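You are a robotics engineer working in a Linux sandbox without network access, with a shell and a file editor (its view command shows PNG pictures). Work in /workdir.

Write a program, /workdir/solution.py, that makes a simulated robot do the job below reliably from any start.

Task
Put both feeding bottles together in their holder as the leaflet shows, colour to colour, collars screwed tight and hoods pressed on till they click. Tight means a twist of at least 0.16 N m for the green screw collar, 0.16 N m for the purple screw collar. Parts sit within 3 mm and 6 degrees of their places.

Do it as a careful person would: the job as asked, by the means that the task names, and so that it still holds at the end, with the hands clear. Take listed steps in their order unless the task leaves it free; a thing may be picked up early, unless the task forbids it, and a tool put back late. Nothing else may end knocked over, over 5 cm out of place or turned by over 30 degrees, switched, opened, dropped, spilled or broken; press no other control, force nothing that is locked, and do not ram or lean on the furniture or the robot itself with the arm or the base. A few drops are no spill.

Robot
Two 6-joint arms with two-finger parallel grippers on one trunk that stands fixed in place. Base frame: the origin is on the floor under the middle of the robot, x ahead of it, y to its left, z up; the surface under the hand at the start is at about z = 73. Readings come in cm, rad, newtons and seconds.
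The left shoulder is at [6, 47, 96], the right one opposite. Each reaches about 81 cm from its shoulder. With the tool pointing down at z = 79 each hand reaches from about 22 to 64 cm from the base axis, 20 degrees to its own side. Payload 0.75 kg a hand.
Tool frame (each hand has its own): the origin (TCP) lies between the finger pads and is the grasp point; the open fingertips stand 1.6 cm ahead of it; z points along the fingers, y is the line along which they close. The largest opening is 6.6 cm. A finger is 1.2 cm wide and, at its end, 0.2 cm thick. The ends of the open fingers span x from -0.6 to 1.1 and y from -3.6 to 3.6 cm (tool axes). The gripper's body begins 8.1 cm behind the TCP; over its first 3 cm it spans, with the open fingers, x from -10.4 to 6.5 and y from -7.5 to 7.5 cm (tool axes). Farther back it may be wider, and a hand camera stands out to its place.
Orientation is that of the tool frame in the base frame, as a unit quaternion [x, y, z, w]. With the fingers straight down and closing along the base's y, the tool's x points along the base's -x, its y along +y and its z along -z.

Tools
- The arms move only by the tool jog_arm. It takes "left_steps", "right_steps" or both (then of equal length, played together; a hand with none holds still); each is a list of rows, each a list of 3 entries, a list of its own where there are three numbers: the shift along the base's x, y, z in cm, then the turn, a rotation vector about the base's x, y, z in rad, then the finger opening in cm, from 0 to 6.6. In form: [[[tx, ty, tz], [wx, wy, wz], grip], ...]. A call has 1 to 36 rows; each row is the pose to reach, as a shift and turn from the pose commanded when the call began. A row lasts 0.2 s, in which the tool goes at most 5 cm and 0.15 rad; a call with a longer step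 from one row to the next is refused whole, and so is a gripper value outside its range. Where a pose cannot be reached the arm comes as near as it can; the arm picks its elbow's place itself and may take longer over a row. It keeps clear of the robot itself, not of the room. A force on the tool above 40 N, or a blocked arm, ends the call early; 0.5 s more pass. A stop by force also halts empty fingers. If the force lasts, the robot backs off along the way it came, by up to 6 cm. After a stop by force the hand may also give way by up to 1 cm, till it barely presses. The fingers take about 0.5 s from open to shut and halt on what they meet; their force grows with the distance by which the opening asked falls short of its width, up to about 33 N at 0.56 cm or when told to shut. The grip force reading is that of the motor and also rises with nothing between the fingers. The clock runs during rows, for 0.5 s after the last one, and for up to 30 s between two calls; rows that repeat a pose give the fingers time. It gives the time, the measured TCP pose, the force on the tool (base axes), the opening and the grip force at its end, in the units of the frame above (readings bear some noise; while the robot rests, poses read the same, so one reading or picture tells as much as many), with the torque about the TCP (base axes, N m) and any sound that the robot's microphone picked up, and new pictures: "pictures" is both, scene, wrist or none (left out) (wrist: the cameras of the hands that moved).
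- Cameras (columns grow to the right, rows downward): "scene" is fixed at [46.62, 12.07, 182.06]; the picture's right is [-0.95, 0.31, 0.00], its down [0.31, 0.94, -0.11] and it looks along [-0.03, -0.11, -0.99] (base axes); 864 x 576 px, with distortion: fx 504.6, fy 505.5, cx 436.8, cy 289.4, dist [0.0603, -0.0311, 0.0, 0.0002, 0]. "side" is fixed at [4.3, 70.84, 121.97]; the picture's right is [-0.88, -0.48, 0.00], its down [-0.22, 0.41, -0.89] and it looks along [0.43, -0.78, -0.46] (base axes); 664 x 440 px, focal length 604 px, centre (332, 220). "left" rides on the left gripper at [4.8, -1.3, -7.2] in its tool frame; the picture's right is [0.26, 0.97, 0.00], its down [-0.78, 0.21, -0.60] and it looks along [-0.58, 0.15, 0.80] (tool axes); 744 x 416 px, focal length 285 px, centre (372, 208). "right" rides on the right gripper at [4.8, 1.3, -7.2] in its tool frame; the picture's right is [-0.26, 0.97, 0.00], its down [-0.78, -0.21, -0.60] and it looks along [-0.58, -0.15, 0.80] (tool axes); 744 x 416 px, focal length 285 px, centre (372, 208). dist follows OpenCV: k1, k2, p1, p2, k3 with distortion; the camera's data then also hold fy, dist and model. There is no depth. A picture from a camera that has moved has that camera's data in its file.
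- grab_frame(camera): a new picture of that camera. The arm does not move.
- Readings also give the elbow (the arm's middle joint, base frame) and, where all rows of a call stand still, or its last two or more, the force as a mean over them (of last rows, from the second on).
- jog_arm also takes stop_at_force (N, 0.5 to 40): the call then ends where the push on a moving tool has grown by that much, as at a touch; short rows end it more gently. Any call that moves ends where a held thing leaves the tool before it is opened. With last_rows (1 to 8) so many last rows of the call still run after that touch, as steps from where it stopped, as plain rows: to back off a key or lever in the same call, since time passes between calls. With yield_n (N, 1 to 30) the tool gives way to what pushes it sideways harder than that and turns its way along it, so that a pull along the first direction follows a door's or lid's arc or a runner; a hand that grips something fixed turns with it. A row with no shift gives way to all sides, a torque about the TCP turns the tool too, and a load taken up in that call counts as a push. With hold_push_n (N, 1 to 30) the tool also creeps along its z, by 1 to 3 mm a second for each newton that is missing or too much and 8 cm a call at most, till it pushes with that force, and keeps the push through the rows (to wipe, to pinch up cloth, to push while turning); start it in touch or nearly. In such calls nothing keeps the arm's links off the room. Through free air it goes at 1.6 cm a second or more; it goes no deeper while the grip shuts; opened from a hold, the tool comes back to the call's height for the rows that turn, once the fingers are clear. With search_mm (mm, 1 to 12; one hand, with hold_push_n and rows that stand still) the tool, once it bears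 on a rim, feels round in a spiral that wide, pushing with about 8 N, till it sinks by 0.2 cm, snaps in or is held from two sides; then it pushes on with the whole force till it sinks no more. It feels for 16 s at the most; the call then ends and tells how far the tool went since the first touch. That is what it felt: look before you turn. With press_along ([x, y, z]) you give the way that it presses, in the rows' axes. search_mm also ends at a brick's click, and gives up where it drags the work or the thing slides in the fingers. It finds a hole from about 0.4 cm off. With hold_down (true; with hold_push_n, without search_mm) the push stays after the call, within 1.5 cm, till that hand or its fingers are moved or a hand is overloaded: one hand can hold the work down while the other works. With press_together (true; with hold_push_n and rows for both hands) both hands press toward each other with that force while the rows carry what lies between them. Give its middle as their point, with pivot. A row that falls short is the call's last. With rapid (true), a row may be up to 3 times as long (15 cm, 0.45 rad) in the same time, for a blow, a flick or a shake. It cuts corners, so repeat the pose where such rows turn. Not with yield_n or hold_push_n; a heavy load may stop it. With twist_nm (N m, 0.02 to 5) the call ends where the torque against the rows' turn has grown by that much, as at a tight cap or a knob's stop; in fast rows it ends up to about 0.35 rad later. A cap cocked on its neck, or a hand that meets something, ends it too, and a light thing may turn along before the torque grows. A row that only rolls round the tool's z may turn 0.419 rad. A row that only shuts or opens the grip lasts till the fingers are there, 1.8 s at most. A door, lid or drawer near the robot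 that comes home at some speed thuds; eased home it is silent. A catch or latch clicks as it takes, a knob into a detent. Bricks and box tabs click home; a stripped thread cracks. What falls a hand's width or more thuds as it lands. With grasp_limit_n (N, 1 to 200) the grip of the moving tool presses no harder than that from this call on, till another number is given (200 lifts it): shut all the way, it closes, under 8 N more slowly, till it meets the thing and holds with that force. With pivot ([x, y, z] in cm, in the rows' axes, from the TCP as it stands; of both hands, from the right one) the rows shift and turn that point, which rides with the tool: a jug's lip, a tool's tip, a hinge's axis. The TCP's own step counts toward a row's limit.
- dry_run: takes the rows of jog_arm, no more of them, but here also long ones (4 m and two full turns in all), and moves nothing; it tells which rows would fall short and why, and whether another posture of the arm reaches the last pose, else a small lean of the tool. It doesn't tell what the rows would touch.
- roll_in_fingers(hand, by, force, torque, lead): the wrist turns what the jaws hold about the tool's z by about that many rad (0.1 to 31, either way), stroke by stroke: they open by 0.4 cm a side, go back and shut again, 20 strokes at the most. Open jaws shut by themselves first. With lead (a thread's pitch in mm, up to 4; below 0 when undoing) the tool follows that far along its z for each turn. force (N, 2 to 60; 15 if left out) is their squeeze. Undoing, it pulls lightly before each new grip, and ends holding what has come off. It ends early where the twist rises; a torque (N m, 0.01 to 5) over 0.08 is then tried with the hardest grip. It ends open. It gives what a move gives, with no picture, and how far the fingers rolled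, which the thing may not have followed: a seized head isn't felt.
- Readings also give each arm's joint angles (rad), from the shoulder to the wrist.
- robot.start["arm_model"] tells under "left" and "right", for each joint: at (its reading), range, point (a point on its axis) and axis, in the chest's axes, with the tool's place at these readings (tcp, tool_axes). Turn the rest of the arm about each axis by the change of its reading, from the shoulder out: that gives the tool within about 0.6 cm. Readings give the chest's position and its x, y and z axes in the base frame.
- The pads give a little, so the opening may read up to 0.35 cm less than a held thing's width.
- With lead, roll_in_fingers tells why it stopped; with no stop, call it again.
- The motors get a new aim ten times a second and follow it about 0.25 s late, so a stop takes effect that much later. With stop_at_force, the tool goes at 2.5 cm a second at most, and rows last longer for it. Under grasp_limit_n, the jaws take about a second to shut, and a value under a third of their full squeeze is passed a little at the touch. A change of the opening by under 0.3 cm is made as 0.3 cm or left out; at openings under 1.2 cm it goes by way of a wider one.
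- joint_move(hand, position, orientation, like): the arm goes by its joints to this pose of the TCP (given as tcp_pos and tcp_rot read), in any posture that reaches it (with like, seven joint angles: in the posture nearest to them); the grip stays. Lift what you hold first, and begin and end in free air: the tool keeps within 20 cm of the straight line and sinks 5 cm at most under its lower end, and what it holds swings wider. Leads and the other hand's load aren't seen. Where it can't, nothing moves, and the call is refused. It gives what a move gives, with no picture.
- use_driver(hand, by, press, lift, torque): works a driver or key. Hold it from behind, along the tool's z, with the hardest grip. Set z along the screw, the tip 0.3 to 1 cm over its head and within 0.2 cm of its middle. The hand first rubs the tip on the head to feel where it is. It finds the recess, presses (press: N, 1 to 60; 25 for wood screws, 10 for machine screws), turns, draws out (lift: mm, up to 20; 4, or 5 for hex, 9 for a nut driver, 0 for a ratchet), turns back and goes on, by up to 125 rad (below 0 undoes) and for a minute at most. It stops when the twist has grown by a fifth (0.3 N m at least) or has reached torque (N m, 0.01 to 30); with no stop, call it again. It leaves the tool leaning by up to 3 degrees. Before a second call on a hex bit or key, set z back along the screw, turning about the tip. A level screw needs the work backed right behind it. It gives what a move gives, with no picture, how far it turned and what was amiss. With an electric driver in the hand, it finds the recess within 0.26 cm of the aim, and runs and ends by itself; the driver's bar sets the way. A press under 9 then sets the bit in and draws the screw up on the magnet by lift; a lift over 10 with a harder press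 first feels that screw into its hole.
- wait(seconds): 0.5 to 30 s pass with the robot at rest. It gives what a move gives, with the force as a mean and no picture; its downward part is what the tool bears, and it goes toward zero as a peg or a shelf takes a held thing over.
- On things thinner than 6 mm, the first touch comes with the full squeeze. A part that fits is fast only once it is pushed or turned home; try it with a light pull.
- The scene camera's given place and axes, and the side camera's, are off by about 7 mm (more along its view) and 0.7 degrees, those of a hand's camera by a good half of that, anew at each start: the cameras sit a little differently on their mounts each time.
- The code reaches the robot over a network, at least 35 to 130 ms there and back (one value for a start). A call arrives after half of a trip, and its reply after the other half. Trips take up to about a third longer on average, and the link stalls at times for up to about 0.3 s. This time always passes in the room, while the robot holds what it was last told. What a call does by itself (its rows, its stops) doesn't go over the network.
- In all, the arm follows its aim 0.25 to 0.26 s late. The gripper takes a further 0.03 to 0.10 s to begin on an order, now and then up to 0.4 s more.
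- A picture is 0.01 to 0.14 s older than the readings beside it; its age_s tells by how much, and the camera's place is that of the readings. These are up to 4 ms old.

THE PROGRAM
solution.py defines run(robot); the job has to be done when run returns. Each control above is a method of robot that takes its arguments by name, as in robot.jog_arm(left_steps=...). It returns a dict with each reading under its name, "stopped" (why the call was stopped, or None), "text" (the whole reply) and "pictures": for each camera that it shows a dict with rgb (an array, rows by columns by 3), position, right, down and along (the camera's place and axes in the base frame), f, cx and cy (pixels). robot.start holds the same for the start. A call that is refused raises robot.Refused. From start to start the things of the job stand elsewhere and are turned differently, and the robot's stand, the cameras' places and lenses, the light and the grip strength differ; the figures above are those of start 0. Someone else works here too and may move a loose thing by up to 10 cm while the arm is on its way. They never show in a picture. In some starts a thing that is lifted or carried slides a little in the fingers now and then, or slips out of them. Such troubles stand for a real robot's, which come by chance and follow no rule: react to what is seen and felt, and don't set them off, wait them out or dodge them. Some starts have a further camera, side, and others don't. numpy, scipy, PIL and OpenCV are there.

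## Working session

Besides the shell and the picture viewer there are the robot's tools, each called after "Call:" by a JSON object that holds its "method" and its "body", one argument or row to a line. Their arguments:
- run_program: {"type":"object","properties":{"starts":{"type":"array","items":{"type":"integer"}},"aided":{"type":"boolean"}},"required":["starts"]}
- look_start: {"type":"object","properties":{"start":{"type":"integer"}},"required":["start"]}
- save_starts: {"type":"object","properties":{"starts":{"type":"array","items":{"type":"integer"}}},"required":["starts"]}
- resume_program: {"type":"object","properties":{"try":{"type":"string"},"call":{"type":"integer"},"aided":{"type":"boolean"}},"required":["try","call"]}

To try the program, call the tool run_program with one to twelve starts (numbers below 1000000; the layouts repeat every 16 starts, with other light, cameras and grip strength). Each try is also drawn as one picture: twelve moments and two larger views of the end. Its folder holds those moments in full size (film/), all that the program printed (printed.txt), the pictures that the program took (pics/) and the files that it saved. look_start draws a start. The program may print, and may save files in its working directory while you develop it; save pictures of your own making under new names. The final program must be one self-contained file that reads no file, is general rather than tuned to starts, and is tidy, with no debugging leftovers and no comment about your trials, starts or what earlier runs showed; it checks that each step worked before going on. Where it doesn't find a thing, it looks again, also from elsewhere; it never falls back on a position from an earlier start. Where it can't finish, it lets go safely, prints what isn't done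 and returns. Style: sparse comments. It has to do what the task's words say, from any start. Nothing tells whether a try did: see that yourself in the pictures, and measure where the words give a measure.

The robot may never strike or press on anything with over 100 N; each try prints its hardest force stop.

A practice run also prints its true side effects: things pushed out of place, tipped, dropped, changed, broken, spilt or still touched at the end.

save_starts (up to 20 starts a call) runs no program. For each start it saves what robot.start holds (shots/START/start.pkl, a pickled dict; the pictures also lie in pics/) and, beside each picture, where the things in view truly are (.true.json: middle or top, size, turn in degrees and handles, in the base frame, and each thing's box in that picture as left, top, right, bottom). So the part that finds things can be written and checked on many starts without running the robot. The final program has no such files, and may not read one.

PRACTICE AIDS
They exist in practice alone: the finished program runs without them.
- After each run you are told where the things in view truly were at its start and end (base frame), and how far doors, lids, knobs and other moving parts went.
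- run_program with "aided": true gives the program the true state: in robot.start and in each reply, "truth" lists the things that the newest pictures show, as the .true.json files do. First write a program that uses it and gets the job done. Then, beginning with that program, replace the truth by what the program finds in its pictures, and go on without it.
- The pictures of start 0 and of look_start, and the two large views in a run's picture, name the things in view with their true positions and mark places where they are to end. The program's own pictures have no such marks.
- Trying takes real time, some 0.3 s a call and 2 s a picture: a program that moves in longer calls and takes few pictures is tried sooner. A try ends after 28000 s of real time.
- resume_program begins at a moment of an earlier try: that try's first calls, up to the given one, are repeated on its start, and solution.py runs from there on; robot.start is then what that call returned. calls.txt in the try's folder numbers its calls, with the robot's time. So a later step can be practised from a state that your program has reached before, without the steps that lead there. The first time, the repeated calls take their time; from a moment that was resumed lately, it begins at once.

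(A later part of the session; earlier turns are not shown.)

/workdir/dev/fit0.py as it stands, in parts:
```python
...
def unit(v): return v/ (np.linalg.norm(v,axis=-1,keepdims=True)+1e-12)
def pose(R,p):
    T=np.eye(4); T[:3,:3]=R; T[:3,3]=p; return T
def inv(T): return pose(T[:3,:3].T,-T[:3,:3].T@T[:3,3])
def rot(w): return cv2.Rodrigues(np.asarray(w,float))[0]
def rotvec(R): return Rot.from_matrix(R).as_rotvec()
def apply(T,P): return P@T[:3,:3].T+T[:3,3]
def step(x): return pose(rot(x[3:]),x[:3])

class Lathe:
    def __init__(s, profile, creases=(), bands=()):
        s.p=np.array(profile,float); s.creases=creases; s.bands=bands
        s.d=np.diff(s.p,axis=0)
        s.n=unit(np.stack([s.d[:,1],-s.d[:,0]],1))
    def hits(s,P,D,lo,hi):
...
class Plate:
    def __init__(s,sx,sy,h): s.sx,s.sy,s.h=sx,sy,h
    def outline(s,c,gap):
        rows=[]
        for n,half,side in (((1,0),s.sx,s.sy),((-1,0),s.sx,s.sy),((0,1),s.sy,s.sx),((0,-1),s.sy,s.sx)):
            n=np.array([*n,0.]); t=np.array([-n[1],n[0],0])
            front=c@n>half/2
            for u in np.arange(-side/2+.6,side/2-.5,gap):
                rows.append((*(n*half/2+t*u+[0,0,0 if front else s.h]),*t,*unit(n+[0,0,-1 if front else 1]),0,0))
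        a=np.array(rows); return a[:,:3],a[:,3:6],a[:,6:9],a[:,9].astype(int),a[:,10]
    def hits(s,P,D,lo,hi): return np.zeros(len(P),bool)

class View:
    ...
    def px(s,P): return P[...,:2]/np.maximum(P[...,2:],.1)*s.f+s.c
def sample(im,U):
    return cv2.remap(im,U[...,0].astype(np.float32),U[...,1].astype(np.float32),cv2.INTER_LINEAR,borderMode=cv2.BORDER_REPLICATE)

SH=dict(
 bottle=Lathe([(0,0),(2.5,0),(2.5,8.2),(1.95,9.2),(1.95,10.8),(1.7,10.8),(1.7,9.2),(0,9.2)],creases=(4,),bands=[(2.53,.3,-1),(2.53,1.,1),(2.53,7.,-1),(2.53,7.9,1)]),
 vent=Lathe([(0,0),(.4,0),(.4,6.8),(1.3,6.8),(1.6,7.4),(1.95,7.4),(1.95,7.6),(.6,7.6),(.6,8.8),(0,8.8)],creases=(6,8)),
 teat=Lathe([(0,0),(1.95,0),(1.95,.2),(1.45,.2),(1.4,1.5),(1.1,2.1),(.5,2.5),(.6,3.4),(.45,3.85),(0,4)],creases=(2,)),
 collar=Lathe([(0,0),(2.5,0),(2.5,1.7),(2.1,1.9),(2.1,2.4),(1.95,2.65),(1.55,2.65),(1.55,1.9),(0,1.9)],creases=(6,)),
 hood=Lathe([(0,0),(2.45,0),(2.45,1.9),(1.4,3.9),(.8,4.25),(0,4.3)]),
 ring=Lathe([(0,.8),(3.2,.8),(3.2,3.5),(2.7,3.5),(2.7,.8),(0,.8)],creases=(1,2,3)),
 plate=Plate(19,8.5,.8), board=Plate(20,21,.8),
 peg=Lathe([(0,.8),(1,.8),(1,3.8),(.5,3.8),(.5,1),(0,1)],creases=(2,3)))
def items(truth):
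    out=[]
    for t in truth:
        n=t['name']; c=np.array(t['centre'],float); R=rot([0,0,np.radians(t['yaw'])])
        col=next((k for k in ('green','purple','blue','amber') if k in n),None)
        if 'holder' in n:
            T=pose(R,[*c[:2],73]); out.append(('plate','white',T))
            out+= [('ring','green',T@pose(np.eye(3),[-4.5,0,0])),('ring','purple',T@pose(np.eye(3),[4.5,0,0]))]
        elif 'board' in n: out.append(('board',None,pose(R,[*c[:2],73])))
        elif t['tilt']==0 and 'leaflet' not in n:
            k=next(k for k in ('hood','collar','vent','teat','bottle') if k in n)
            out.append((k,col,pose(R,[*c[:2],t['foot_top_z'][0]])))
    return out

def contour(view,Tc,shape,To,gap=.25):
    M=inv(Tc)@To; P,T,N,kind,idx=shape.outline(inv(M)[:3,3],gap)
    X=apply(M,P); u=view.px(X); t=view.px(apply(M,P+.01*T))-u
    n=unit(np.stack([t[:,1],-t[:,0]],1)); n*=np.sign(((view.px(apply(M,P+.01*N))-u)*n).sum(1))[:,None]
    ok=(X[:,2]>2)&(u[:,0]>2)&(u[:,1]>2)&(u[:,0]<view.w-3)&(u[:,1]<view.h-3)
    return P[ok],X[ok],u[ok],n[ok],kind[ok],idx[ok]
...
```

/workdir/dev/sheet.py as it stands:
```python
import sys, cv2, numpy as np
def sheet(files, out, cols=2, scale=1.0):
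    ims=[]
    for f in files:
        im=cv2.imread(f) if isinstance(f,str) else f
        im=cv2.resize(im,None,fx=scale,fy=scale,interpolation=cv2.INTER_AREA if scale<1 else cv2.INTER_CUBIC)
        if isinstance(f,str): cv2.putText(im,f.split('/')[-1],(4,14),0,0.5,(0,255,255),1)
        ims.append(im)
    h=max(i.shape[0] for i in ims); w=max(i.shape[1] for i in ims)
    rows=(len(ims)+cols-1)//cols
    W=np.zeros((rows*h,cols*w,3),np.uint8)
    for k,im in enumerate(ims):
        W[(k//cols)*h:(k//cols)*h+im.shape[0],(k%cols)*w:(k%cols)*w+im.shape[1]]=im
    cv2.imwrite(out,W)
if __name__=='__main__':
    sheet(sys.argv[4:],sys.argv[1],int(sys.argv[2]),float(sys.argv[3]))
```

Call:
{"method": "run_program", "body": {
  "starts": [9,11,15],
  "aided": true
}}

```text
start 9: the program ran to its end; ended at 228 s after 121 calls; force stops 0; side effects: none; picture: runs/003_start9/film.png
truly, at the start (base frame, cm): twin bottle holder middle [36.2, -1.9, 74.8], turned 17.0 degrees; green banded bottle middle [37.1, 50.8, 78.4], turned 84.0 degrees; blue vent tube middle [45.0, 34.0, 78.2], turned 11.0 degrees; amber teat middle [34.1, 31.9, 75.8], turned -120.0 degrees; purple banded bottle middle [61.9, -17.2, 78.4], turned 123.0 degrees; blue vent tube middle [42.8, -35.7, 77.4], turned -165.0 degrees; amber teat middle [29.1, -13.4, 75.0], turned 137.0 degrees; green screw collar middle [30.2, 39.1, 74.9], turned -53.0 degrees; green teat hood middle [47.2, 50.6, 75.1], turned 43.0 degrees; purple screw collar middle [59.0, -29.2, 74.3], turned 5.0 degrees; purple teat hood middle [29.3, -31.5, 75.1], turned -67.0 degrees; green bottle board middle [40.0, 33.0, 74.9], turned -120.0 degrees; purple bottle board middle [44.5, -21.0, 74.9],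 turned -90.0 degrees; feeding bottle leaflet middle [72.7, 15.4, 86.3], turned -106.0 degrees
truly, at the end (base frame, cm): twin bottle holder middle [36.2, -1.9, 74.8], turned 17.0 degrees; green banded bottle middle [37.1, 50.8, 78.4], turned 84.0 degrees; blue vent tube middle [45.0, 34.0, 78.2], turned 11.0 degrees; amber teat middle [34.1, 31.9, 75.8], turned -120.0 degrees; purple banded bottle middle [61.9, -17.2, 78.4], turned 123.0 degrees; blue vent tube middle [42.8, -35.7, 77.4], turned -165.0 degrees; amber teat middle [29.1, -13.4, 75.0], turned 137.0 degrees; green screw collar middle [30.2, 39.1, 74.9], turned -53.0 degrees; green teat hood middle [47.2, 50.6, 75.1], turned 43.0 degrees; purple screw collar middle [59.0, -29.2, 74.3], turned 5.0 degrees; purple teat hood middle [29.3, -31.5, 75.1], turned -67.0 degrees; green bottle board middle [40.0, 33.0, 74.9], turned -120.0 degrees; purple bottle board middle [44.5, -21.0, 74.9], turned -90.0 degrees

start 11: the program ran to its end; ended at 259 s after 127 calls; force stops 0; side effects: none; picture: runs/003_start11/film.png
truly, at the start (base frame, cm): twin bottle holder middle [40.8, -0.6, 74.8], turned 15.0 degrees; green banded bottle middle [43.7, 22.3, 79.2], turned 26.0 degrees; blue vent tube middle [38.6, 35.3, 78.2], turned -59.0 degrees; amber teat middle [36.0, 20.3, 75.4], turned 18.0 degrees; purple banded bottle middle [62.5, -41.4, 78.4], turned -130.0 degrees; blue vent tube middle [44.9, -23.0, 78.2], turned 61.0 degrees; amber teat middle [34.6, -21.8, 75.0], turned -27.0 degrees; green screw collar middle [46.3, 41.4, 74.3], turned 135.0 degrees; green teat hood middle [52.4, 30.8, 75.9], turned -169.0 degrees; purple screw collar middle [66.1, -26.7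, 74.3], turned -135.0 degrees; purple teat hood middle [51.0, -32.9, 75.9], turned 60.0 degrees; green bottle board middle [48.5, 27.0, 74.9], turned -90.0 degrees
truly, at the end (base frame, cm): twin bottle holder middle [40.8, -0.6, 74.8], turned 15.0 degrees; green banded bottle middle [43.7, 22.3, 79.2], turned 26.0 degrees; blue vent tube middle [38.6, 35.3, 78.2], turned -59.0 degrees; amber teat middle [36.0, 20.3, 75.4], turned 18.0 degrees; purple banded bottle middle [62.5, -41.4, 78.4], turned -130.0 degrees; blue vent tube middle [44.9, -23.0, 78.2], turned 61.0 degrees; amber teat middle [34.6, -21.8, 75.0], turned -27.0 degrees; green screw collar middle [46.3, 41.4, 74.3], turned 135.0 degrees; green teat hood middle [52.4, 30.8, 75.9], turned -169.0 degrees; purple screw collar middle [66.1, -26.7, 74.3], turned -135.0 degrees; purple teat hood middle [51.0, -32.9, 75.9], turned 60.0 degrees; purple bottle board middle [49.5, -31.0, 74.9], turned -90.0 degrees; green bottle board middle [48.5, 27.0, 74.9], turned -90.0 degrees

start 15: the program ran to its end; ended at 255 s after 123 calls; force stops 0; side effects: none; picture: runs/003_start15/film.png
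truly, at the start (base frame, cm): twin bottle holder middle [40.2, -1.8, 74.8], turned -76.0 degrees; green banded bottle middle [54.1, 41.5, 79.2], turned -13.0 degrees; blue vent tube middle [54.5, 26.0, 78.2], turned -90.0 degrees; amber teat middle [46.5, 30.9, 75.8], turned 109.0 degrees; purple banded bottle middle [50.9, -27.3, 79.2], turned -72.0 degrees; blue vent tube middle [53.2, -19.7, 78.2], turned -171.0 degrees; amber teat middle [44.3, -19.9, 75.8], turned -21.0 degrees; green screw collar middle [34.7, 28.3, 74.3], turned -62.0 degrees; green teat hood middle [35.7, 44.7, 75.1], turned 138.0 degrees; purple screw collar middle [34.1, -23.1, 74.3], turned 110.0 degrees; purple teat hood middle [63.8, -26.8, 75.1], turned 78.0 degrees; green bottle board middle [48.5, 32.0, 74.9], turned -90.0 degrees
truly, at the end (base frame, cm): twin bottle holder middle [40.2, -1.8, 74.8], turned -76.0 degrees; green banded bottle middle [54.1, 41.5, 79.2], turned -13.0 degrees; blue vent tube middle [54.5, 26.0, 78.2], turned -90.0 degrees; amber teat middle [46.5, 30.9, 75.8], turned 109.0 degrees; purple banded bottle middle [50.9, -27.3, 79.2], turned -72.0 degrees; blue vent tube middle [53.2, -19.7, 78.2], turned -171.0 degrees; amber teat middle [44.3, -19.9, 75.8], turned -21.0 degrees; green screw collar middle [34.7, 28.3, 74.3], turned -62.0 degrees; green teat hood middle [35.7, 44.7, 75.1], turned 138.0 degrees; purple screw collar middle [34.1, -23.1, 74.3], turned 110.0 degrees; purple teat hood middle [63.8, -26.8, 75.1], turned 78.0 degrees; green bottle board middle [48.5, 32.0, 74.9], turned -90.0 degrees; purple bottle board middle [49.5, -26.0, 74.9], turned -90.0 degrees
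```

```bash
cd /workdir; df -h . | tail -1; cat >> dev/fit0.py <<'EOF'

COL=dict(green=(-.42,-.27),blue=(-.5,.27),purple=(.2,.4))
def prepare(v,wood=None):
    im=v.im; l=np.log(cv2.GaussianBlur(im,(0,0),.7)+6); uv=np.stack([l[...,0]-l[...,1],l[...,2]-l[...,1]],-1)
    V=im.max(2)
    m=(uv[...,0]>.15)&(uv[...,1]<-.12)&(V>60)
    if wood is None: wood=np.median(uv[m],0)
    v.level=np.median(V[m]); v.wood=wood
    uv=uv-wood+np.float32([.26,-.3]); v.uv=uv
    lit=np.clip((V/v.level-.3)/.12,0,1)
    v.cls={}
    for k,d in COL.items():
        d=np.float32(d); s=(uv@d-.8*abs(uv@[d[1],-d[0]]))/(d@d)
        v.cls[k]=np.clip((s-.1)/.3,0,1).astype(np.float32)*np.clip((V/v.level-.15)/.15,0,1)
    sat=np.linalg.norm(uv,axis=-1)
    v.cls['white']=(np.clip((.28-sat)/.14,0,1)*np.clip((V/v.level-.55)/.2,0,1)).astype(np.float32)
    y=uv@np.float32([-.75,-.66])
    v.cls['amber']=(np.clip((y-.025)/.04,0,1)*np.clip((uv[...,0]-.05)/.08,0,1)*lit).astype(np.float32); v.cls[None]=v.cls['amber']
    dark=((V<.45*v.level)&(sat<.25)).astype(np.uint8)
    dark=cv2.morphologyEx(dark,cv2.MORPH_OPEN,np.ones((3,3)))
    n,lab=cv2.connectedComponents(dark); keep=np.unique(np.r_[lab[-3],lab[150:,2],lab[150:,-3]]); 
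    v.finger=cv2.dilate(np.isin(lab,keep[keep>0]).astype(np.uint8),np.ones((7,7))).astype(np.float32)
def responses(v,name,col,u,n,kind,L):
    k=np.arange(-L-2,L+3)[None,:,None]; U=u[:,None]+k*n[:,None]; t=np.stack([-n[:,1],n[:,0]],1)[:,None]
    I=(sample(v.im,U)+sample(v.im,U+t)+sample(v.im,U-t))/3
    g=np.linalg.norm(I[:,3:-1]-I[:,1:-3],axis=-1)/v.level
    m=sample(v.cls[col],U)
    if name=='bottle': m=np.where(kind[:,None]==2,m,np.maximum(m,sample(v.cls['white'],U)))
    a,b=m[:,:-4],m[:,4:]
    gate=np.where(kind[:,None]==1,.6*np.maximum(a,b),np.clip(a-b,0,1))
    if name=='teat': gate=np.maximum(gate,.7*a)
    return g*gate*(1-sample(v.finger,U)[:,2:-2]),g
def measure(v,name,col,u,n,kind,L):
    e,g=responses(v,name,col,u,n,kind,L+1); k=np.arange(-L-1,L+2)
    sc=np.sqrt(e)*np.exp(-.5*(k/L)**2); sc[:,[0,-1]]=0
    j=np.clip(sc.argmax(1),1,2*L+1); i=np.arange(len(j))
    a,b,c=e[i,j-1],e[i,j],e[i,j+1]
    d=k[j]+np.clip(.5*(a-c)/np.minimum(a-2*b+c,-1e-6),-.5,.5)
    return d,np.clip(b/.15,0,1)*(b>.04)*(b>=a)*(b>=c)*np.where(kind==1,.5,1)
def jac(v,X,n):
    z=X[:,2:]; g=np.concatenate([n*v.f/z,-(n*v.f*X[:,:2]).sum(1)[:,None]/z**2],1)
    return g
def visible(v,Tc,its,i,gap):
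    k,col,To=its[i]; P,X,u,n,kind,idx=contour(v,Tc,SH[k],To,gap)
    ok=sample(v.finger,u[:,None])[:,0]<.5 if len(u) else np.zeros(0,bool)
    W=apply(To,P)
    for j,(k2,_,T2) in enumerate(its):
        if j!=i and len(W):
            Q=apply(inv(T2),W); ok&=~SH[k2].hits(Q,unit(apply(inv(T2),Tc[:3,3])-Q),.1,1e3)
    return P[ok],X[ok],u[ok],n[ok],kind[ok],idx[ok]
def fitcam(v,its,Tc):
    T0=Tc
    def gather(Tc,names=None):
        out=[]
        for i,(k,col,To) in enumerate(its):
            z=apply(inv(Tc),To[:3,3]); d=np.linalg.norm(z)
            if d>50 or z[2]<0: continue
            c=visible(v,Tc,its,i,max(d/285*3,.1)*(2 if k in('board','plate') else 1))
            if len(c[0])>8: out.append((i,k,col,*c))
        return out
    G=gather(Tc)
    if not G: return None
    best=(-1,None)
    for wx in np.arange(-.12,.121,.015):
        for wy in np.arange(-.12,.121,.015):
            R=rot([wx,wy,0]); s=0
            for i,k,col,P,X,u,n,kind,idx in G:
                if k in('teat',): continue
                e,_=responses(v,k,col,v.px(X[::3]@R),n[::3],kind[::3],3); s+=np.minimum(e.max(1),.2).sum()*(.5 if k=='board' else 1)
            if s>best[0]: best=(s,R)
    Tc=Tc@pose(best[1],[0,0,0])
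    for L in (14,12,10,8,6,5,4,3,3,2,2):
        G=gather(Tc); H=np.diag([1/1.**2]*3+[1/.06**2]*3); M=inv(T0)@Tc; b=-H@np.r_[M[:3,3],rotvec(M[:3,:3])]; cnt=0; good=0; ss=0
        for i,k,col,P,X,u,n,kind,idx in G:
            d,w=measure(v,k,col,u,n,kind,L); g=jac(v,X,n); J=-np.c_[g,np.cross(X,g)]
            w=w/(1+(d/(.4*L))**2)*(.3 if k=='teat' else 1); H=H+.2*(J.T*w)@J; b=b+.2*(J.T*w)@d; cnt+=len(d); good+=((abs(d)<1.5)&(w>.05)).sum()
        Tc=Tc@step(np.linalg.solve(H,b))
    return Tc,H,good,cnt
EOF
cat > dev/cal1.py <<'EOF'
import sys,pickle; sys.path.insert(0,'/workdir/dev')
from fit0 import *
out=[]
for run in sys.argv[1:]:
    L=pickle.load(open(f'/workdir/runs/{run}/log.pkl','rb'))
    tr={}
    for _,_,r in L:
        for t in r.get('truth',[]): tr[(t['name'],t['centre'][1]>0)]=t
    its=items(tr.values()); wood={}
    for c in('left','right'):
        v=View(L[0][2]['pictures'][c]); prepare(v); wood[c]=v.wood
    out=[]
    for i,(n,k,r) in enumerate(L):
        for c,p in r['pictures'].items():
            if c in('left','right') and c+'_tcp_pos' in r:
                v=View(p); prepare(v,wood[c]); f=fitcam(v,its,v.T)
                if f is None: continue
                out.append((i,c,v.T,*f))
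    pickle.dump((its,wood,out),open(f'/workdir/runs/{run}/cams.pkl','wb'))
EOF
export OMP_NUM_THREADS=1 OPENBLAS_NUM_THREADS=1; time (python3 dev/cal1.py 003_start9 002_start0 & python3 dev/cal1.py 003_start11 003_start15; wait)
python3 - <<'EOF'
import sys,pickle; sys.path.insert(0,'/workdir/dev')
from fit0 import *
np.set_printoptions(precision=2,suppress=True,linewidth=200)
its,wood,out=pickle.load(open('/workdir/runs/003_start9/cams.pkl','rb'))
for i,c,T0,T,H,good,cnt in out:
    print(i,c,good,cnt,T[:3,3]-T0[:3,3],np.degrees(rotvec(T[:3,:3]@T0[:3,:3].T)),np.degrees(np.sqrt(np.diag(np.linalg.inv(H)))[3:].max()).round(2))
EOF
```

```text
/dev/vda        252G  1.7G   80G   3% /
0 right 413 688 [ 0.1   0.17 -0.53] [ 0.55 -0.17 -1.44] 0.26
0 left 294 576 [-0.28  0.37 -0.67] [ 1.01 -1.53 -3.1 ] 0.3
5 right 242 605 [ 0.09  0.37 -0.42] [ 0.89  0.2  -1.38] 0.17
8 right 334 765 [ 0.26  0.5  -0.35] [ 0.45  0.52 -1.08] 0.22
11 right 292 561 [ 0.45  0.79 -0.12] [-0.86  0.94 -1.29] 0.38
14 right 343 699 [ 0.28  0.53 -0.36] [ 0.37  0.78 -1.21] 0.24
16 right 294 523 [ 0.35  0.77 -0.27] [-0.76  0.5  -1.34] 0.39
18 right 322 678 [ 0.56  0.47 -0.41] [-0.01  1.28 -1.22] 0.33
21 right 246 583 [-0.17  0.47 -0.49] [ 0.17 -0.39 -1.69] 0.2
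24 right 299 412 [ 0.21  0.21 -0.56] [ 0.89 -0.56 -0.44] 0.46
27 right 194 305 [-0.09  0.12 -0.57] [ 1.31 -0.67 -1.49] 0.43
30 right 278 397 [ 0.23  0.27 -0.5 ] [ 0.51 -0.44 -0.88] 0.34
33 right 220 305 [ 0.51  0.24 -0.23] [ 0.45  0.29 -1.42] 0.25
35 right 215 296 [ 0.14 -0.19 -0.66] [ 0.14 -0.1  -1.62] 0.55
36 right 190 232 [ 0.37  0.28 -0.35] [-0.22  0.19 -1.52] 0.37
38 right 360 667 [ 0.04  0.41 -0.68] [ 0.04 -0.27 -1.32] 0.16
41 right 341 652 [ 0.08  0.6  -0.59] [ 0.01  0.12 -1.53] 0.16
44 right 235 437 [-0.23  0.74 -0.11] [-0.78 -0.41 -1.14] 0.54
47 right 265 470 [ 0.17  0.6  -0.59] [-0.56  0.05 -1.65] 0.37
50 right 239 412 [ 0.38  0.55 -0.49] [-0.33  0.84 -1.47] 0.39
53 right 277 452 [ 0.73  0.37 -0.43] [ 0.1   0.66 -0.93] 0.44
56 right 325 686 [ 0.04  0.42 -0.62] [ 0.14  0.37 -1.28] 0.14
59 right 255 418 [-0.04  0.6  -0.28] [-0.18 -0.03 -1.62] 0.18
62 right 307 530 [-0.22  0.46 -0.6 ] [-0.19 -0.8  -1.4 ] 0.23
66 left 284 871 [-0.28 -0.14 -0.22] [ 1.22 -0.75 -2.53] 0.21
69 left 368 933 [-0.4  -0.4  -0.06] [ 2.09 -1.72 -2.6 ] 0.12
72 left 401 871 [ 0.04 -0.18 -0.56] [ 1.37 -1.76 -2.89] 0.15
75 left 277 783 [-0.22 -0.09 -0.75] [ 1.   -1.47 -2.36] 0.22
78 left 337 774 [ 0.13  0.12 -0.92] [ 0.5  -1.16 -2.69] 0.16
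81 left 340 789 [-0.07 -0.16 -0.5 ] [ 1.46 -2.03 -2.96] 0.21
84 left 331 701 [-0.11 -0.11 -0.74] [ 0.99 -1.59 -2.37] 0.16
86 left 215 367 [ 0.    0.15 -0.36] [ 1.74  0.52 -2.73] 0.32
87 left 217 393 [-0.03  0.23 -0.4 ] [ 1.35  0.42 -2.94] 0.28
88 left 169 335 [-0.01 -0.16 -0.49] [ 1.79  0.18 -2.58] 0.48
89 left 260 463 [ 0.22  0.31 -0.6 ] [ 1.48 -0.68 -3.02] 0.25
90 left 182 266 [ 0.11  0.07 -0.29] [ 1.45 -0.38 -2.96] 0.3
92 left 174 259 [ 0.43 -0.53 -0.02] [ 2.68 -0.21 -3.41] 0.3
95 left 107 408 [ 0.68  0.9  -0.22] [-1.03 -0.35 -3.64] 0.42
98 left 297 524 [ 0.09  0.24 -0.75] [ 0.97 -1.12 -3.9 ] 0.21
101 left 343 589 [ 0.18  0.3  -0.74] [ 1.07 -0.88 -3.48] 0.22
104 left 350 624 [ 0.19  0.12 -0.69] [ 1.07 -0.64 -3.78] 0.14
107 left 289 531 [ 0.1   0.45 -0.76] [ 0.9  -0.9  -4.23] 0.31
110 left 287 491 [-0.01  0.41 -0.72] [ 0.96 -0.92 -3.88] 0.25
113 left 71 162 [-0.16  0.14 -0.8 ] [ 1.28 -0.69 -2.6 ] 1.26
116 left 72 167 [-0.3   0.27 -0.85] [ 1.02 -1.04 -3.31] 1.52
119 left 151 300 [-0.22 -0.01 -0.85] [ 1.51  0.35 -2.96] 0.48
real	0m35.387s
user	1m3.809s
sys	0m0.634s
```

```bash
cd /workdir; cat > dev/closeups.py <<'EOF'
import sys,pickle; sys.path.insert(0,'/workdir/dev')
from fit0 import *
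from sheet import sheet
names=sys.argv[1].split(','); per=int(sys.argv[2])
cand={}
D={}
for run in ('003_start9','003_start11','003_start15'):
    L=pickle.load(open(f'/workdir/runs/{run}/log.pkl','rb')); its,wood,out=pickle.load(open(f'/workdir/runs/{run}/cams.pkl','rb'))
    for i,c,T0,T,H,good,cnt in out:
        for j,(k,col,To) in enumerate(its):
            if k not in names: continue
            X=apply(inv(T),apply(To,np.array([0,0,SH[k].p[:,1].max()/2]))); u=X[:2]/X[2]*285+[372,208]
            el=np.degrees(np.arccos(unit(T[:3,3]-To[:3,3])[2]))
            if X[2]>0 and 200<u[0]<540 and 50<u[1]<190: cand.setdefault(k,[]).append((np.linalg.norm(X)-.15*el,L[i][2]['pictures'][c],T,its[j],u,X))
ims=[]
for k in names:
    for _,p,T,it,u,X in sorted(cand[k],key=lambda a:a[0])[:per]:
        v=View(p); h=285/X[2]*{'bottle':6.5,'vent':5,'ring':4.5}.get(k,3.3); z=200/h
        M=np.array([[z,0,200-u[0]*z],[0,z,200-u[1]*z]]); im=cv2.warpAffine(v.rgb[...,::-1],M,(400,400),flags=cv2.INTER_CUBIC)
        P,X,uu,n,kind,idx=contour(v,T,SH[k],it[2],.3)
        for a,kk in zip(uu@M[:,:2].T+M[:,2],kind): cv2.circle(im,tuple(np.round(a*8).astype(int)),8,[(0,0,255),(0,255,255),(255,0,255)][kk],-1,cv2.LINE_AA,3)
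        ims.append(im[::-1,::-1])
sheet(ims,'/tmp/a.png',4)
EOF
python3 dev/closeups.py bottle,vent,teat,collar,hood,ring 2
```

```text
(no output)
```

View /tmp/a.png

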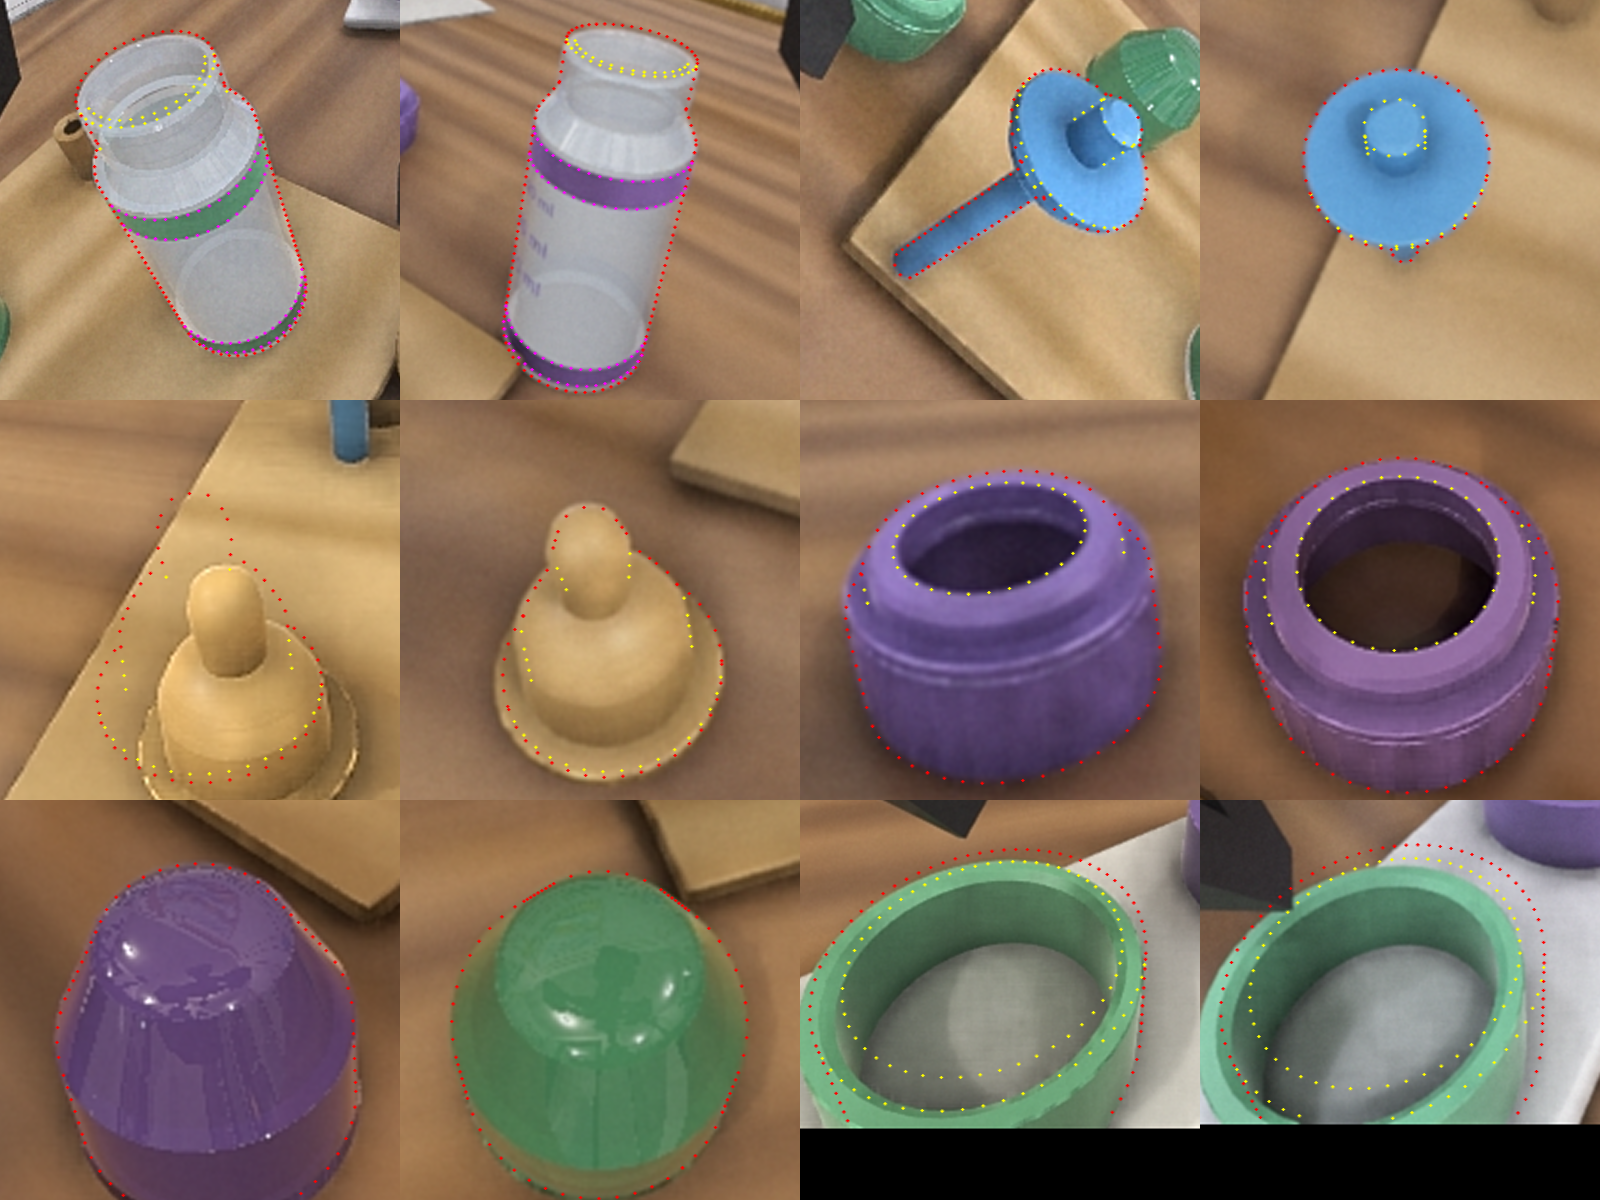

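```bash
cd /workdir; cat > dev/ba.py <<'EOF'
import sys,pickle; sys.path.insert(0,'/workdir/dev')
import fit0
from fit0 import *
np.set_printoptions(precision=3,suppress=True,linewidth=200)
SH['ring']=Lathe([(0,.8),(3.2,.8),(3.2,3.4),(2.85,3.4),(2.62,3.1),(2.62,.8),(0,.8)],creases=(1,2,4,5))
SH['teat']=Lathe([(0,0),(1.95,0),(1.95,.2),(1.45,.2),(1.42,1.4),(1.2,1.95),(.85,2.3),(.5,2.45),(.62,3.3),(.55,3.7),(.3,3.95),(0,4)],creases=(2,))
SH['hood']=Lathe([(0,0),(2.45,0),(2.45,1.8),(1.45,3.9),(.9,4.22),(0,4.3)],creases=(2,))
SH['collar']=Lathe([(0,0),(2.48,0),(2.48,1.7),(2.35,1.85),(2.05,1.85),(2.05,2.4),(1.85,2.65),(1.52,2.65),(1.52,1.9),(0,1.9)],creases=(7,))
runs=['003_start9','003_start11','003_start15','002_start0']
data=[]; objs=[]
for run in runs:
    L=pickle.load(open(f'/workdir/runs/{run}/log.pkl','rb')); its,wood,out=pickle.load(open(f'/workdir/runs/{run}/cams.pkl','rb'))
    its=[list(a) for a in its]; objs.append(its)
    for i,c,T0,T,H,good,cnt in out:
        if good<150 or good<.35*cnt: continue
        v=View(L[i][2]['pictures'][c]); prepare(v,wood[c]); del v.uv; data.append([v,T,len(objs)-1,run,i,c])
names=[k for k in SH if isinstance(SH[k],Lathe) and k!='peg']
off={}; n=0
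for k in names: off[k]=n; n+=2*len(SH[k].p)+2*len(SH[k].bands)
off['plate']=n; n+=3; off['board']=n; n+=3; ns=n
oo={}
for a,its in enumerate(objs):
    for j in range(len(its)): oo[a,j]=n; n+=3
acc=np.zeros(n)
for L in (6,5,4,3,3,2,2,2):
    pr=np.r_[np.full(ns,1/.1**2),np.zeros(n-ns)]
    for (a,j),o in oo.items():
        k=objs[a][j][0]; pr[o:o+3]=[1/.04**2,1/.04**2,1/.005**2] if k!='ring' else [1/.2**2,1/.2**2,1e6]
    for k in names:
        p=SH[k].p
        for i in range(len(p)):
            if p[i,0]==0: pr[off[k]+2*i]=1e8
            if p[i,1]==0: pr[off[k]+2*i+1]=1e8
    H=np.diag(pr); b=-pr*acc; back=[]; res={}
    for D in data:
        v,T,a=D[:3]; its=objs[a]; Hc=np.diag([1.]*3+[1/.1**2]*3); bc=np.zeros(6); Hx=np.zeros((6,n))
        for j,(k,col,To) in enumerate(its):
            z=apply(inv(T),To[:3,3]); dist=np.linalg.norm(z)
            if dist>40 or z[2]<0: continue
            P,X,u,nn,kind,idx=visible(v,T,its,j,max(dist/285*3,.1))
            if len(P)<8: continue
            d,w=measure(v,k,col,u,nn,kind,L); w=.2*w/(1+(d/(.4*L))**2); g=jac(v,X,nn); Jc=-np.c_[g,np.cross(X,g)]
            go=g@(inv(T)@To)[:3,:3]; J=np.zeros((len(P),n)); r=np.arange(len(P))
            J[:,oo[a,j]:oo[a,j]+2]=go[:,:2]
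            if k in names:
                gr=(go[:,:2]*unit(P[:,:2])).sum(1); i0=np.where(idx>=100,idx-100+len(SH[k].p),np.floor(idx)).astype(int); t=idx-np.floor(idx)
                for ii,ww in ((i0,1-t),(i0+(t>0),t)):
                    J[r,off[k]+2*ii]+=gr*ww; J[r,off[k]+2*ii+1]+=go[:,2]*ww
            else:
                s=SH[k]; J[:,oo[a,j]+2]=np.cross(P,go)[:,2]
                J[:,off[k]]=go[:,0]*P[:,0]/s.sx; J[:,off[k]+1]=go[:,1]*P[:,1]/s.sy; J[:,off[k]+2]=go[:,2]*(P[:,2]>0)
            nz=np.nonzero(abs(J).sum(0))[0]; Jn=J[:,nz]
            H[np.ix_(nz,nz)]+=(Jn.T*w)@Jn; b[nz]+=(Jn.T*w)@d; Hc+=(Jc.T*w)@Jc; bc+=(Jc.T*w)@d; Hx[:,nz]+=(Jc.T*w)@Jn
            for kk in (0,1,2): res.setdefault((k,kk),[]).append(np.c_[d,w][kind==kk])
        Ci=np.linalg.inv(Hc); H-=Hx.T@Ci@Hx; b-=Hx.T@Ci@bc; back.append((Ci,bc,Hx))
    x=np.linalg.solve(H,b); acc+=x
    for D,(Ci,bc,Hx) in zip(data,back): D[1]=D[1]@step(Ci@(bc-Hx@x)); D[6:]=[Ci]
    for k in names:
        s=SH[k]; m=len(s.p); dx=x[off[k]:off[k]+2*m+2*len(s.bands)].reshape(-1,2)
        SH[k]=Lathe(s.p+dx[:m],s.creases,[(r+e[0],z+e[1],up) for (r,z,up),e in zip(s.bands,dx[m:])])
    for k in('plate','board'): s=SH[k]; e=x[off[k]:off[k]+3]; SH[k]=Plate(s.sx+e[0],s.sy+e[1],s.h+e[2])
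    for (a,j),o in oo.items(): objs[a][j][2]=objs[a][j][2]@step(np.array([x[o],x[o+1],0,0,0,x[o+2]]))
for k in names: print(k,SH[k].p.round(2).tolist(),np.round(SH[k].bands,2).tolist())
for k in('plate','board'): print(k,vars(SH[k]))
for its in objs:
    T=[i[2] for i in its if i[0]=='plate'][0]; print([ (inv(T)@i[2])[:2,3] for i in its if i[0]=='ring'])
for k,a in res.items():
    a=np.concatenate(a)
    if len(a): print(k,len(a),'found %.2f mean %.2f rms %.2f'%((a[:,1]>.01).mean(),np.average(a[:,0],weights=a[:,1]),np.sqrt(np.average(a[:,0]**2,weights=a[:,1]))))
pickle.dump((dict(SH),objs,[D[1:] for D in data]),open('/workdir/dev/ba.pkl','wb'))
EOF
time python3 dev/ba.py
```

```text
bottle [[0.0, 0.0], [2.46, 0.07], [2.5, 8.2], [2.01, 9.05], [1.98, 10.55], [1.72, 10.58], [1.7, 9.2], [0.0, 9.2]] [[2.47, 0.18, -1.0], [2.49, 0.94, 1.0], [2.48, 6.96, -1.0], [2.47, 7.94, 1.0]]
vent [[0.0, 0.0], [0.41, -0.07], [0.43, 6.8], [1.52, 6.44], [1.61, 7.4], [1.91, 6.99], [1.95, 7.24], [0.58, 7.58], [0.59, 8.44], [-0.01, 8.78]] []
teat [[0.0, 0.0], [1.96, 0.02], [1.95, 0.03], [1.48, 0.2], [1.41, 1.3], [1.11, 1.85], [0.76, 2.22], [0.56, 2.44], [0.61, 3.28], [0.48, 3.62], [0.22, 3.82], [-0.0, 3.99]] []
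collar [[0.0, 0.0], [2.49, -0.17], [2.52, 1.76], [2.41, 1.9], [2.08, 1.85], [2.0, 2.42], [1.81, 2.55], [1.55, 2.44], [1.52, 1.9], [0.0, 1.9]] []
hood [[0.0, 0.0], [2.29, -0.35], [2.42, 1.82], [1.53, 3.76], [0.85, 4.13], [0.0, 4.3]] []
ring [[0.0, 0.8], [3.07, 0.76], [3.11, 3.18], [2.89, 3.31], [2.56, 2.99], [2.58, 0.8], [0.0, 0.8]] []
plate {'sx': np.float64(18.941823523299536), 'sy': np.float64(8.427543191035245), 'h': np.float64(0.6620587130477676)}
board {'sx': np.float64(19.964854968329764), 'sy': np.float64(20.928794154388754), 'h': np.float64(0.5217518143311707)}
[array([-4.808,  0.004]), array([4.814, 0.01 ])]
[array([-4.79 ,  0.005]), array([4.84, 0.02])]
[array([-4.797, -0.001]), array([4.842, 0.002])]
[array([-4.812, -0.02 ]), array([ 4.81 , -0.004])]
('plate', 0) 6968 found 0.87 mean -0.01 rms 0.25
('ring', 0) 9009 found 0.86 mean -0.01 rms 0.28
('ring', 1) 11779 found 0.79 mean 0.01 rms 0.28
('teat', 0) 3778 found 0.74 mean -0.03 rms 0.34
('teat', 1) 2487 found 0.75 mean 0.02 rms 0.33
('hood', 0) 4274 found 0.62 mean -0.03 rms 0.44
('hood', 1) 1190 found 0.75 mean -0.04 rms 0.34
('board', 0) 17023 found 0.88 mean -0.00 rms 0.20
('vent', 0) 5341 found 0.84 mean -0.02 rms 0.23
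('vent', 1) 2411 found 0.66 mean 0.05 rms 0.37
('bottle', 0) 7780 found 0.79 mean -0.01 rms 0.32
('bottle', 1) 2155 found 0.68 mean 0.03 rms 0.50
('bottle', 2) 6232 found 0.76 mean 0.02 rms 0.19
('collar', 0) 4022 found 0.84 mean 0.00 rms 0.26
('collar', 1) 2676 found 0.87 mean 0.01 rms 0.22
real	0m27.544s
user	0m25.968s
sys	0m1.736s
```

```bash
cd /workdir; python3 - <<'EOF'
s=open('dev/ba.py').read()
s=s.replace("acc=np.zeros(n)","acc=np.zeros(n); P0={k:SH[k].p.copy() for k in names}")
s=s.replace("        p=SH[k].p\n","        p=P0[k]\n")
s=s.replace("if p[i,1]==0: pr[off[k]+2*i+1]=1e8","if p[i,1]==0 or p[i,1]==p[:,1].max() or (k=='ring' and p[i,1]==.8): pr[off[k]+2*i+1]=1e8")
s=s.replace("    H=np.diag(pr)","    pr[off['board']+2]=1e8\n    H=np.diag(pr)")
s=s.replace("(3.2,.8),(3.2,3.4),(2.85,3.4),(2.62,3.1)","(3.1,.8),(3.1,3.5),(2.85,3.5),(2.6,3.2)")
s=s.replace("runs=[","SH['vent']=Lathe([(0,0),(.4,0),(.4,6.7),(1.45,6.7),(1.6,7.3),(1.95,7.3),(1.95,7.55),(.6,7.55),(.6,8.8),(0,8.8)],creases=(6,8))\nruns=[")
open('dev/ba.py','w').write(s)
EOF
sed -i 's/\[-4.5,0,0\]/[-4.8,0,0]/; s/\[4.5,0,0\]/[4.8,0,0]/; s/ring=Lathe.*/ring=Lathe([(0,.8),(3.1,.8),(3.1,3.5),(2.85,3.5),(2.6,3.2),(2.6,.8),(0,.8)],creases=(1,2,4,5)),/' dev/fit0.py
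export OMP_NUM_THREADS=1 OPENBLAS_NUM_THREADS=1; (python3 dev/cal1.py 003_start9 002_start0 & python3 dev/cal1.py 003_start11 003_start15; wait); python3 dev/ba.py
```

```text
bottle [[0.0, 0.0], [2.43, 0.0], [2.51, 8.34], [2.07, 9.14], [1.94, 10.8], [1.74, 10.8], [1.7, 9.2], [0.0, 9.2]] [[2.48, 0.34, -1.0], [2.5, 1.11, 1.0], [2.49, 7.14, -1.0], [2.53, 7.9, 1.0]]
vent [[0.0, 0.0], [0.39, 0.0], [0.43, 6.7], [1.47, 6.59], [1.62, 7.3], [1.9, 7.16], [1.95, 7.44], [0.61, 7.55], [0.54, 8.8], [0.0, 8.8]] []
teat [[0.0, 0.0], [1.78, 0.0], [1.96, 0.2], [1.48, 0.2], [1.43, 1.42], [1.18, 1.94], [0.81, 2.25], [0.55, 2.44], [0.63, 3.32], [0.53, 3.73], [0.29, 3.93], [0.0, 4.0]] []
collar [[0.0, 0.0], [2.49, 0.0], [2.53, 1.94], [2.35, 1.85], [2.09, 1.85], [2.02, 2.58], [1.82, 2.65], [1.55, 2.65], [1.52, 1.9], [0.0, 1.9]] []
hood [[0.0, 0.0], [2.4, -0.0], [2.41, 1.99], [1.54, 3.93], [0.92, 4.25], [0.0, 4.3]] []
ring [[0.0, 0.8], [3.0, 0.8], [3.09, 3.5], [2.8, 3.5], [2.56, 3.27], [2.76, 0.8], [0.0, 0.8]] []
plate {'sx': np.float64(18.885082139932983), 'sy': np.float64(8.356267889450335), 'h': np.float64(0.9646471394505232)}
board {'sx': np.float64(19.881020934422022), 'sy': np.float64(20.798375521412037), 'h': np.float64(0.7999962454552421)}
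[array([-4.795,  0.007]), array([4.803, 0.007])]
[array([-4.782,  0.011]), array([4.832, 0.033])]
[array([-4.81 , -0.026]), array([ 4.819, -0.051])]
[array([-4.803, -0.041]), array([ 4.801, -0.024])]
('plate', 0) 8146 found 0.76 mean -0.01 rms 0.38
('ring', 0) 10736 found 0.74 mean -0.05 rms 0.42
('ring', 1) 13733 found 0.67 mean 0.04 rms 0.42
('teat', 0) 3758 found 0.75 mean -0.01 rms 0.37
('teat', 1) 1359 found 0.72 mean 0.01 rms 0.30
('hood', 0) 4207 found 0.60 mean -0.01 rms 0.43
('hood', 1) 1275 found 0.68 mean -0.07 rms 0.42
('board', 0) 17633 found 0.85 mean -0.01 rms 0.26
('vent', 0) 5556 found 0.80 mean -0.02 rms 0.27
('vent', 1) 2454 found 0.61 mean 0.03 rms 0.42
('bottle', 0) 8021 found 0.74 mean -0.02 rms 0.43
('bottle', 1) 2143 found 0.57 mean 0.07 rms 0.53
('bottle', 2) 4941 found 0.74 mean -0.01 rms 0.22
('collar', 0) 4193 found 0.82 mean -0.00 rms 0.30
('collar', 1) 2944 found 0.82 mean -0.01 rms 0.29
```

```bash
cd /workdir; python3 - <<'EOF'
s=open('dev/fit0.py').read()
s=s.replace("def __init__(s,sx,sy,h): s.sx,s.sy,s.h=sx,sy,h","def __init__(s,sx,sy,h,lo=.25): s.sx,s.sy,s.h,s.lo=sx,sy,h,lo").replace("0 if front else s.h]","s.lo if front else s.h]").replace("*unit(n+[0,0,-1 if front else 1]),0,0))","*unit(n+[0,0,-1 if front else 1]),0,front))")
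s=s.replace("Plate(19,8.5,.8)","Plate(19,8.5,.95)").replace("[(0,.8),(3.1,.8),(3.1,3.5),(2.85,3.5),(2.6,3.2),(2.6,.8),(0,.8)]","[(0,1),(3.1,1),(3.1,3.5),(2.85,3.5),(2.58,3.22),(2.58,1),(0,1)]")
open('dev/fit0.py','w').write(s)
s=open('dev/ba.py').read()
s=s.replace("SH['ring']=","#")
s=s.replace("off['plate']=n; n+=3; off['board']=n; n+=3","off['plate']=n; n+=4; off['board']=n; n+=4")
s=s.replace("J[:,off[k]+2]=go[:,2]*(P[:,2]>0)","J[:,off[k]+2]=go[:,2]*(idx==0); J[:,off[k]+3]=go[:,2]*(idx==1)")
s=s.replace("e=x[off[k]:off[k]+3]; SH[k]=Plate(s.sx+e[0],s.sy+e[1],s.h+e[2])","e=x[off[k]:off[k]+4]; SH[k]=Plate(s.sx+e[0],s.sy+e[1],s.h+e[2],s.lo+e[3])")
s=s.replace("if p[i,1]==0 or p[i,1]==p[:,1].max() or (k=='ring' and p[i,1]==.8): pr[off[k]+2*i+1]=1e8","if p[i,1]==0 or p[i,1]==p[:,1].max(): pr[off[k]+2*i+1]=3e3")
s=s.replace("    pr[off['board']+2]=1e8\n","")
s=s.replace("(6,5,4,3,3,2,2,2)","(8,6,5,4,4,3,3,2,2,2)")
open('dev/ba.py','w').write(s)
EOF
export OMP_NUM_THREADS=1 OPENBLAS_NUM_THREADS=1; (python3 dev/cal1.py 003_start9 002_start0 & python3 dev/cal1.py 003_start11 003_start15; wait); python3 dev/ba.py
```

```text
bottle [[0.0, 0.0], [2.43, 0.06], [2.51, 8.37], [2.04, 9.16], [1.98, 10.76], [1.72, 10.79], [1.7, 9.2], [0.0, 9.2]] [[2.47, 0.36, -1.0], [2.5, 1.13, 1.0], [2.48, 7.16, -1.0], [2.45, 8.01, 1.0]]
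vent [[0.0, 0.0], [0.4, 0.02], [0.44, 6.7], [1.47, 6.59], [1.62, 7.29], [1.89, 7.16], [1.95, 7.45], [0.59, 7.55], [0.57, 8.76], [0.0, 8.8]] []
teat [[0.0, 0.0], [1.74, 0.01], [1.95, 0.23], [1.48, 0.2], [1.43, 1.44], [1.19, 1.94], [0.81, 2.25], [0.55, 2.44], [0.62, 3.33], [0.53, 3.76], [0.29, 3.94], [0.0, 4.0]] []
collar [[0.0, 0.0], [2.49, 0.01], [2.53, 1.97], [2.35, 1.85], [2.08, 1.85], [2.02, 2.59], [1.85, 2.65], [1.55, 2.64], [1.52, 1.9], [0.0, 1.9]] []
hood [[0.0, 0.0], [2.36, -0.03], [2.42, 1.99], [1.56, 3.93], [0.92, 4.25], [0.0, 4.3]] []
ring [[0.0, 1.0], [3.07, 1.09], [3.1, 3.48], [2.75, 3.5], [2.55, 3.29], [2.58, 1.09], [0.0, 1.0]] []
plate {'sx': np.float64(18.949311185604653), 'sy': np.float64(8.474580515388139), 'h': np.float64(0.9025224359681561), 'lo': np.float64(0.4558007286236683)}
board {'sx': np.float64(19.992616719739317), 'sy': np.float64(20.960866835961678), 'h': np.float64(0.7139927185653996), 'lo': np.float64(0.25329970857067907)}
[array([-4.801, -0.001]), array([ 4.797, -0.001])]
[array([-4.788, -0.001]), array([4.804, 0.007])]
[array([-4.799, -0.003]), array([ 4.808, -0.011])]
[array([-4.799, -0.002]), array([ 4.8  , -0.003])]
('plate', 0) 8497 found 0.96 mean 0.00 rms 0.17
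('ring', 0) 10937 found 0.89 mean -0.00 rms 0.27
('ring', 1) 14459 found 0.81 mean -0.00 rms 0.27
('teat', 0) 3763 found 0.77 mean -0.01 rms 0.33
('teat', 1) 1383 found 0.74 mean 0.01 rms 0.25
('hood', 0) 4195 found 0.61 mean 0.00 rms 0.45
('hood', 1) 1225 found 0.70 mean -0.06 rms 0.41
('board', 0) 17926 found 0.88 mean -0.00 rms 0.20
('vent', 0) 5574 found 0.82 mean -0.02 rms 0.25
('vent', 1) 2461 found 0.67 mean 0.03 rms 0.41
('bottle', 0) 8100 found 0.77 mean -0.02 rms 0.40
('bottle', 1) 2181 found 0.66 mean 0.03 rms 0.49
('bottle', 2) 6500 found 0.61 mean 0.00 rms 0.23
('collar', 0) 4319 found 0.83 mean 0.00 rms 0.27
('collar', 1) 3105 found 0.86 mean -0.01 rms 0.26
```

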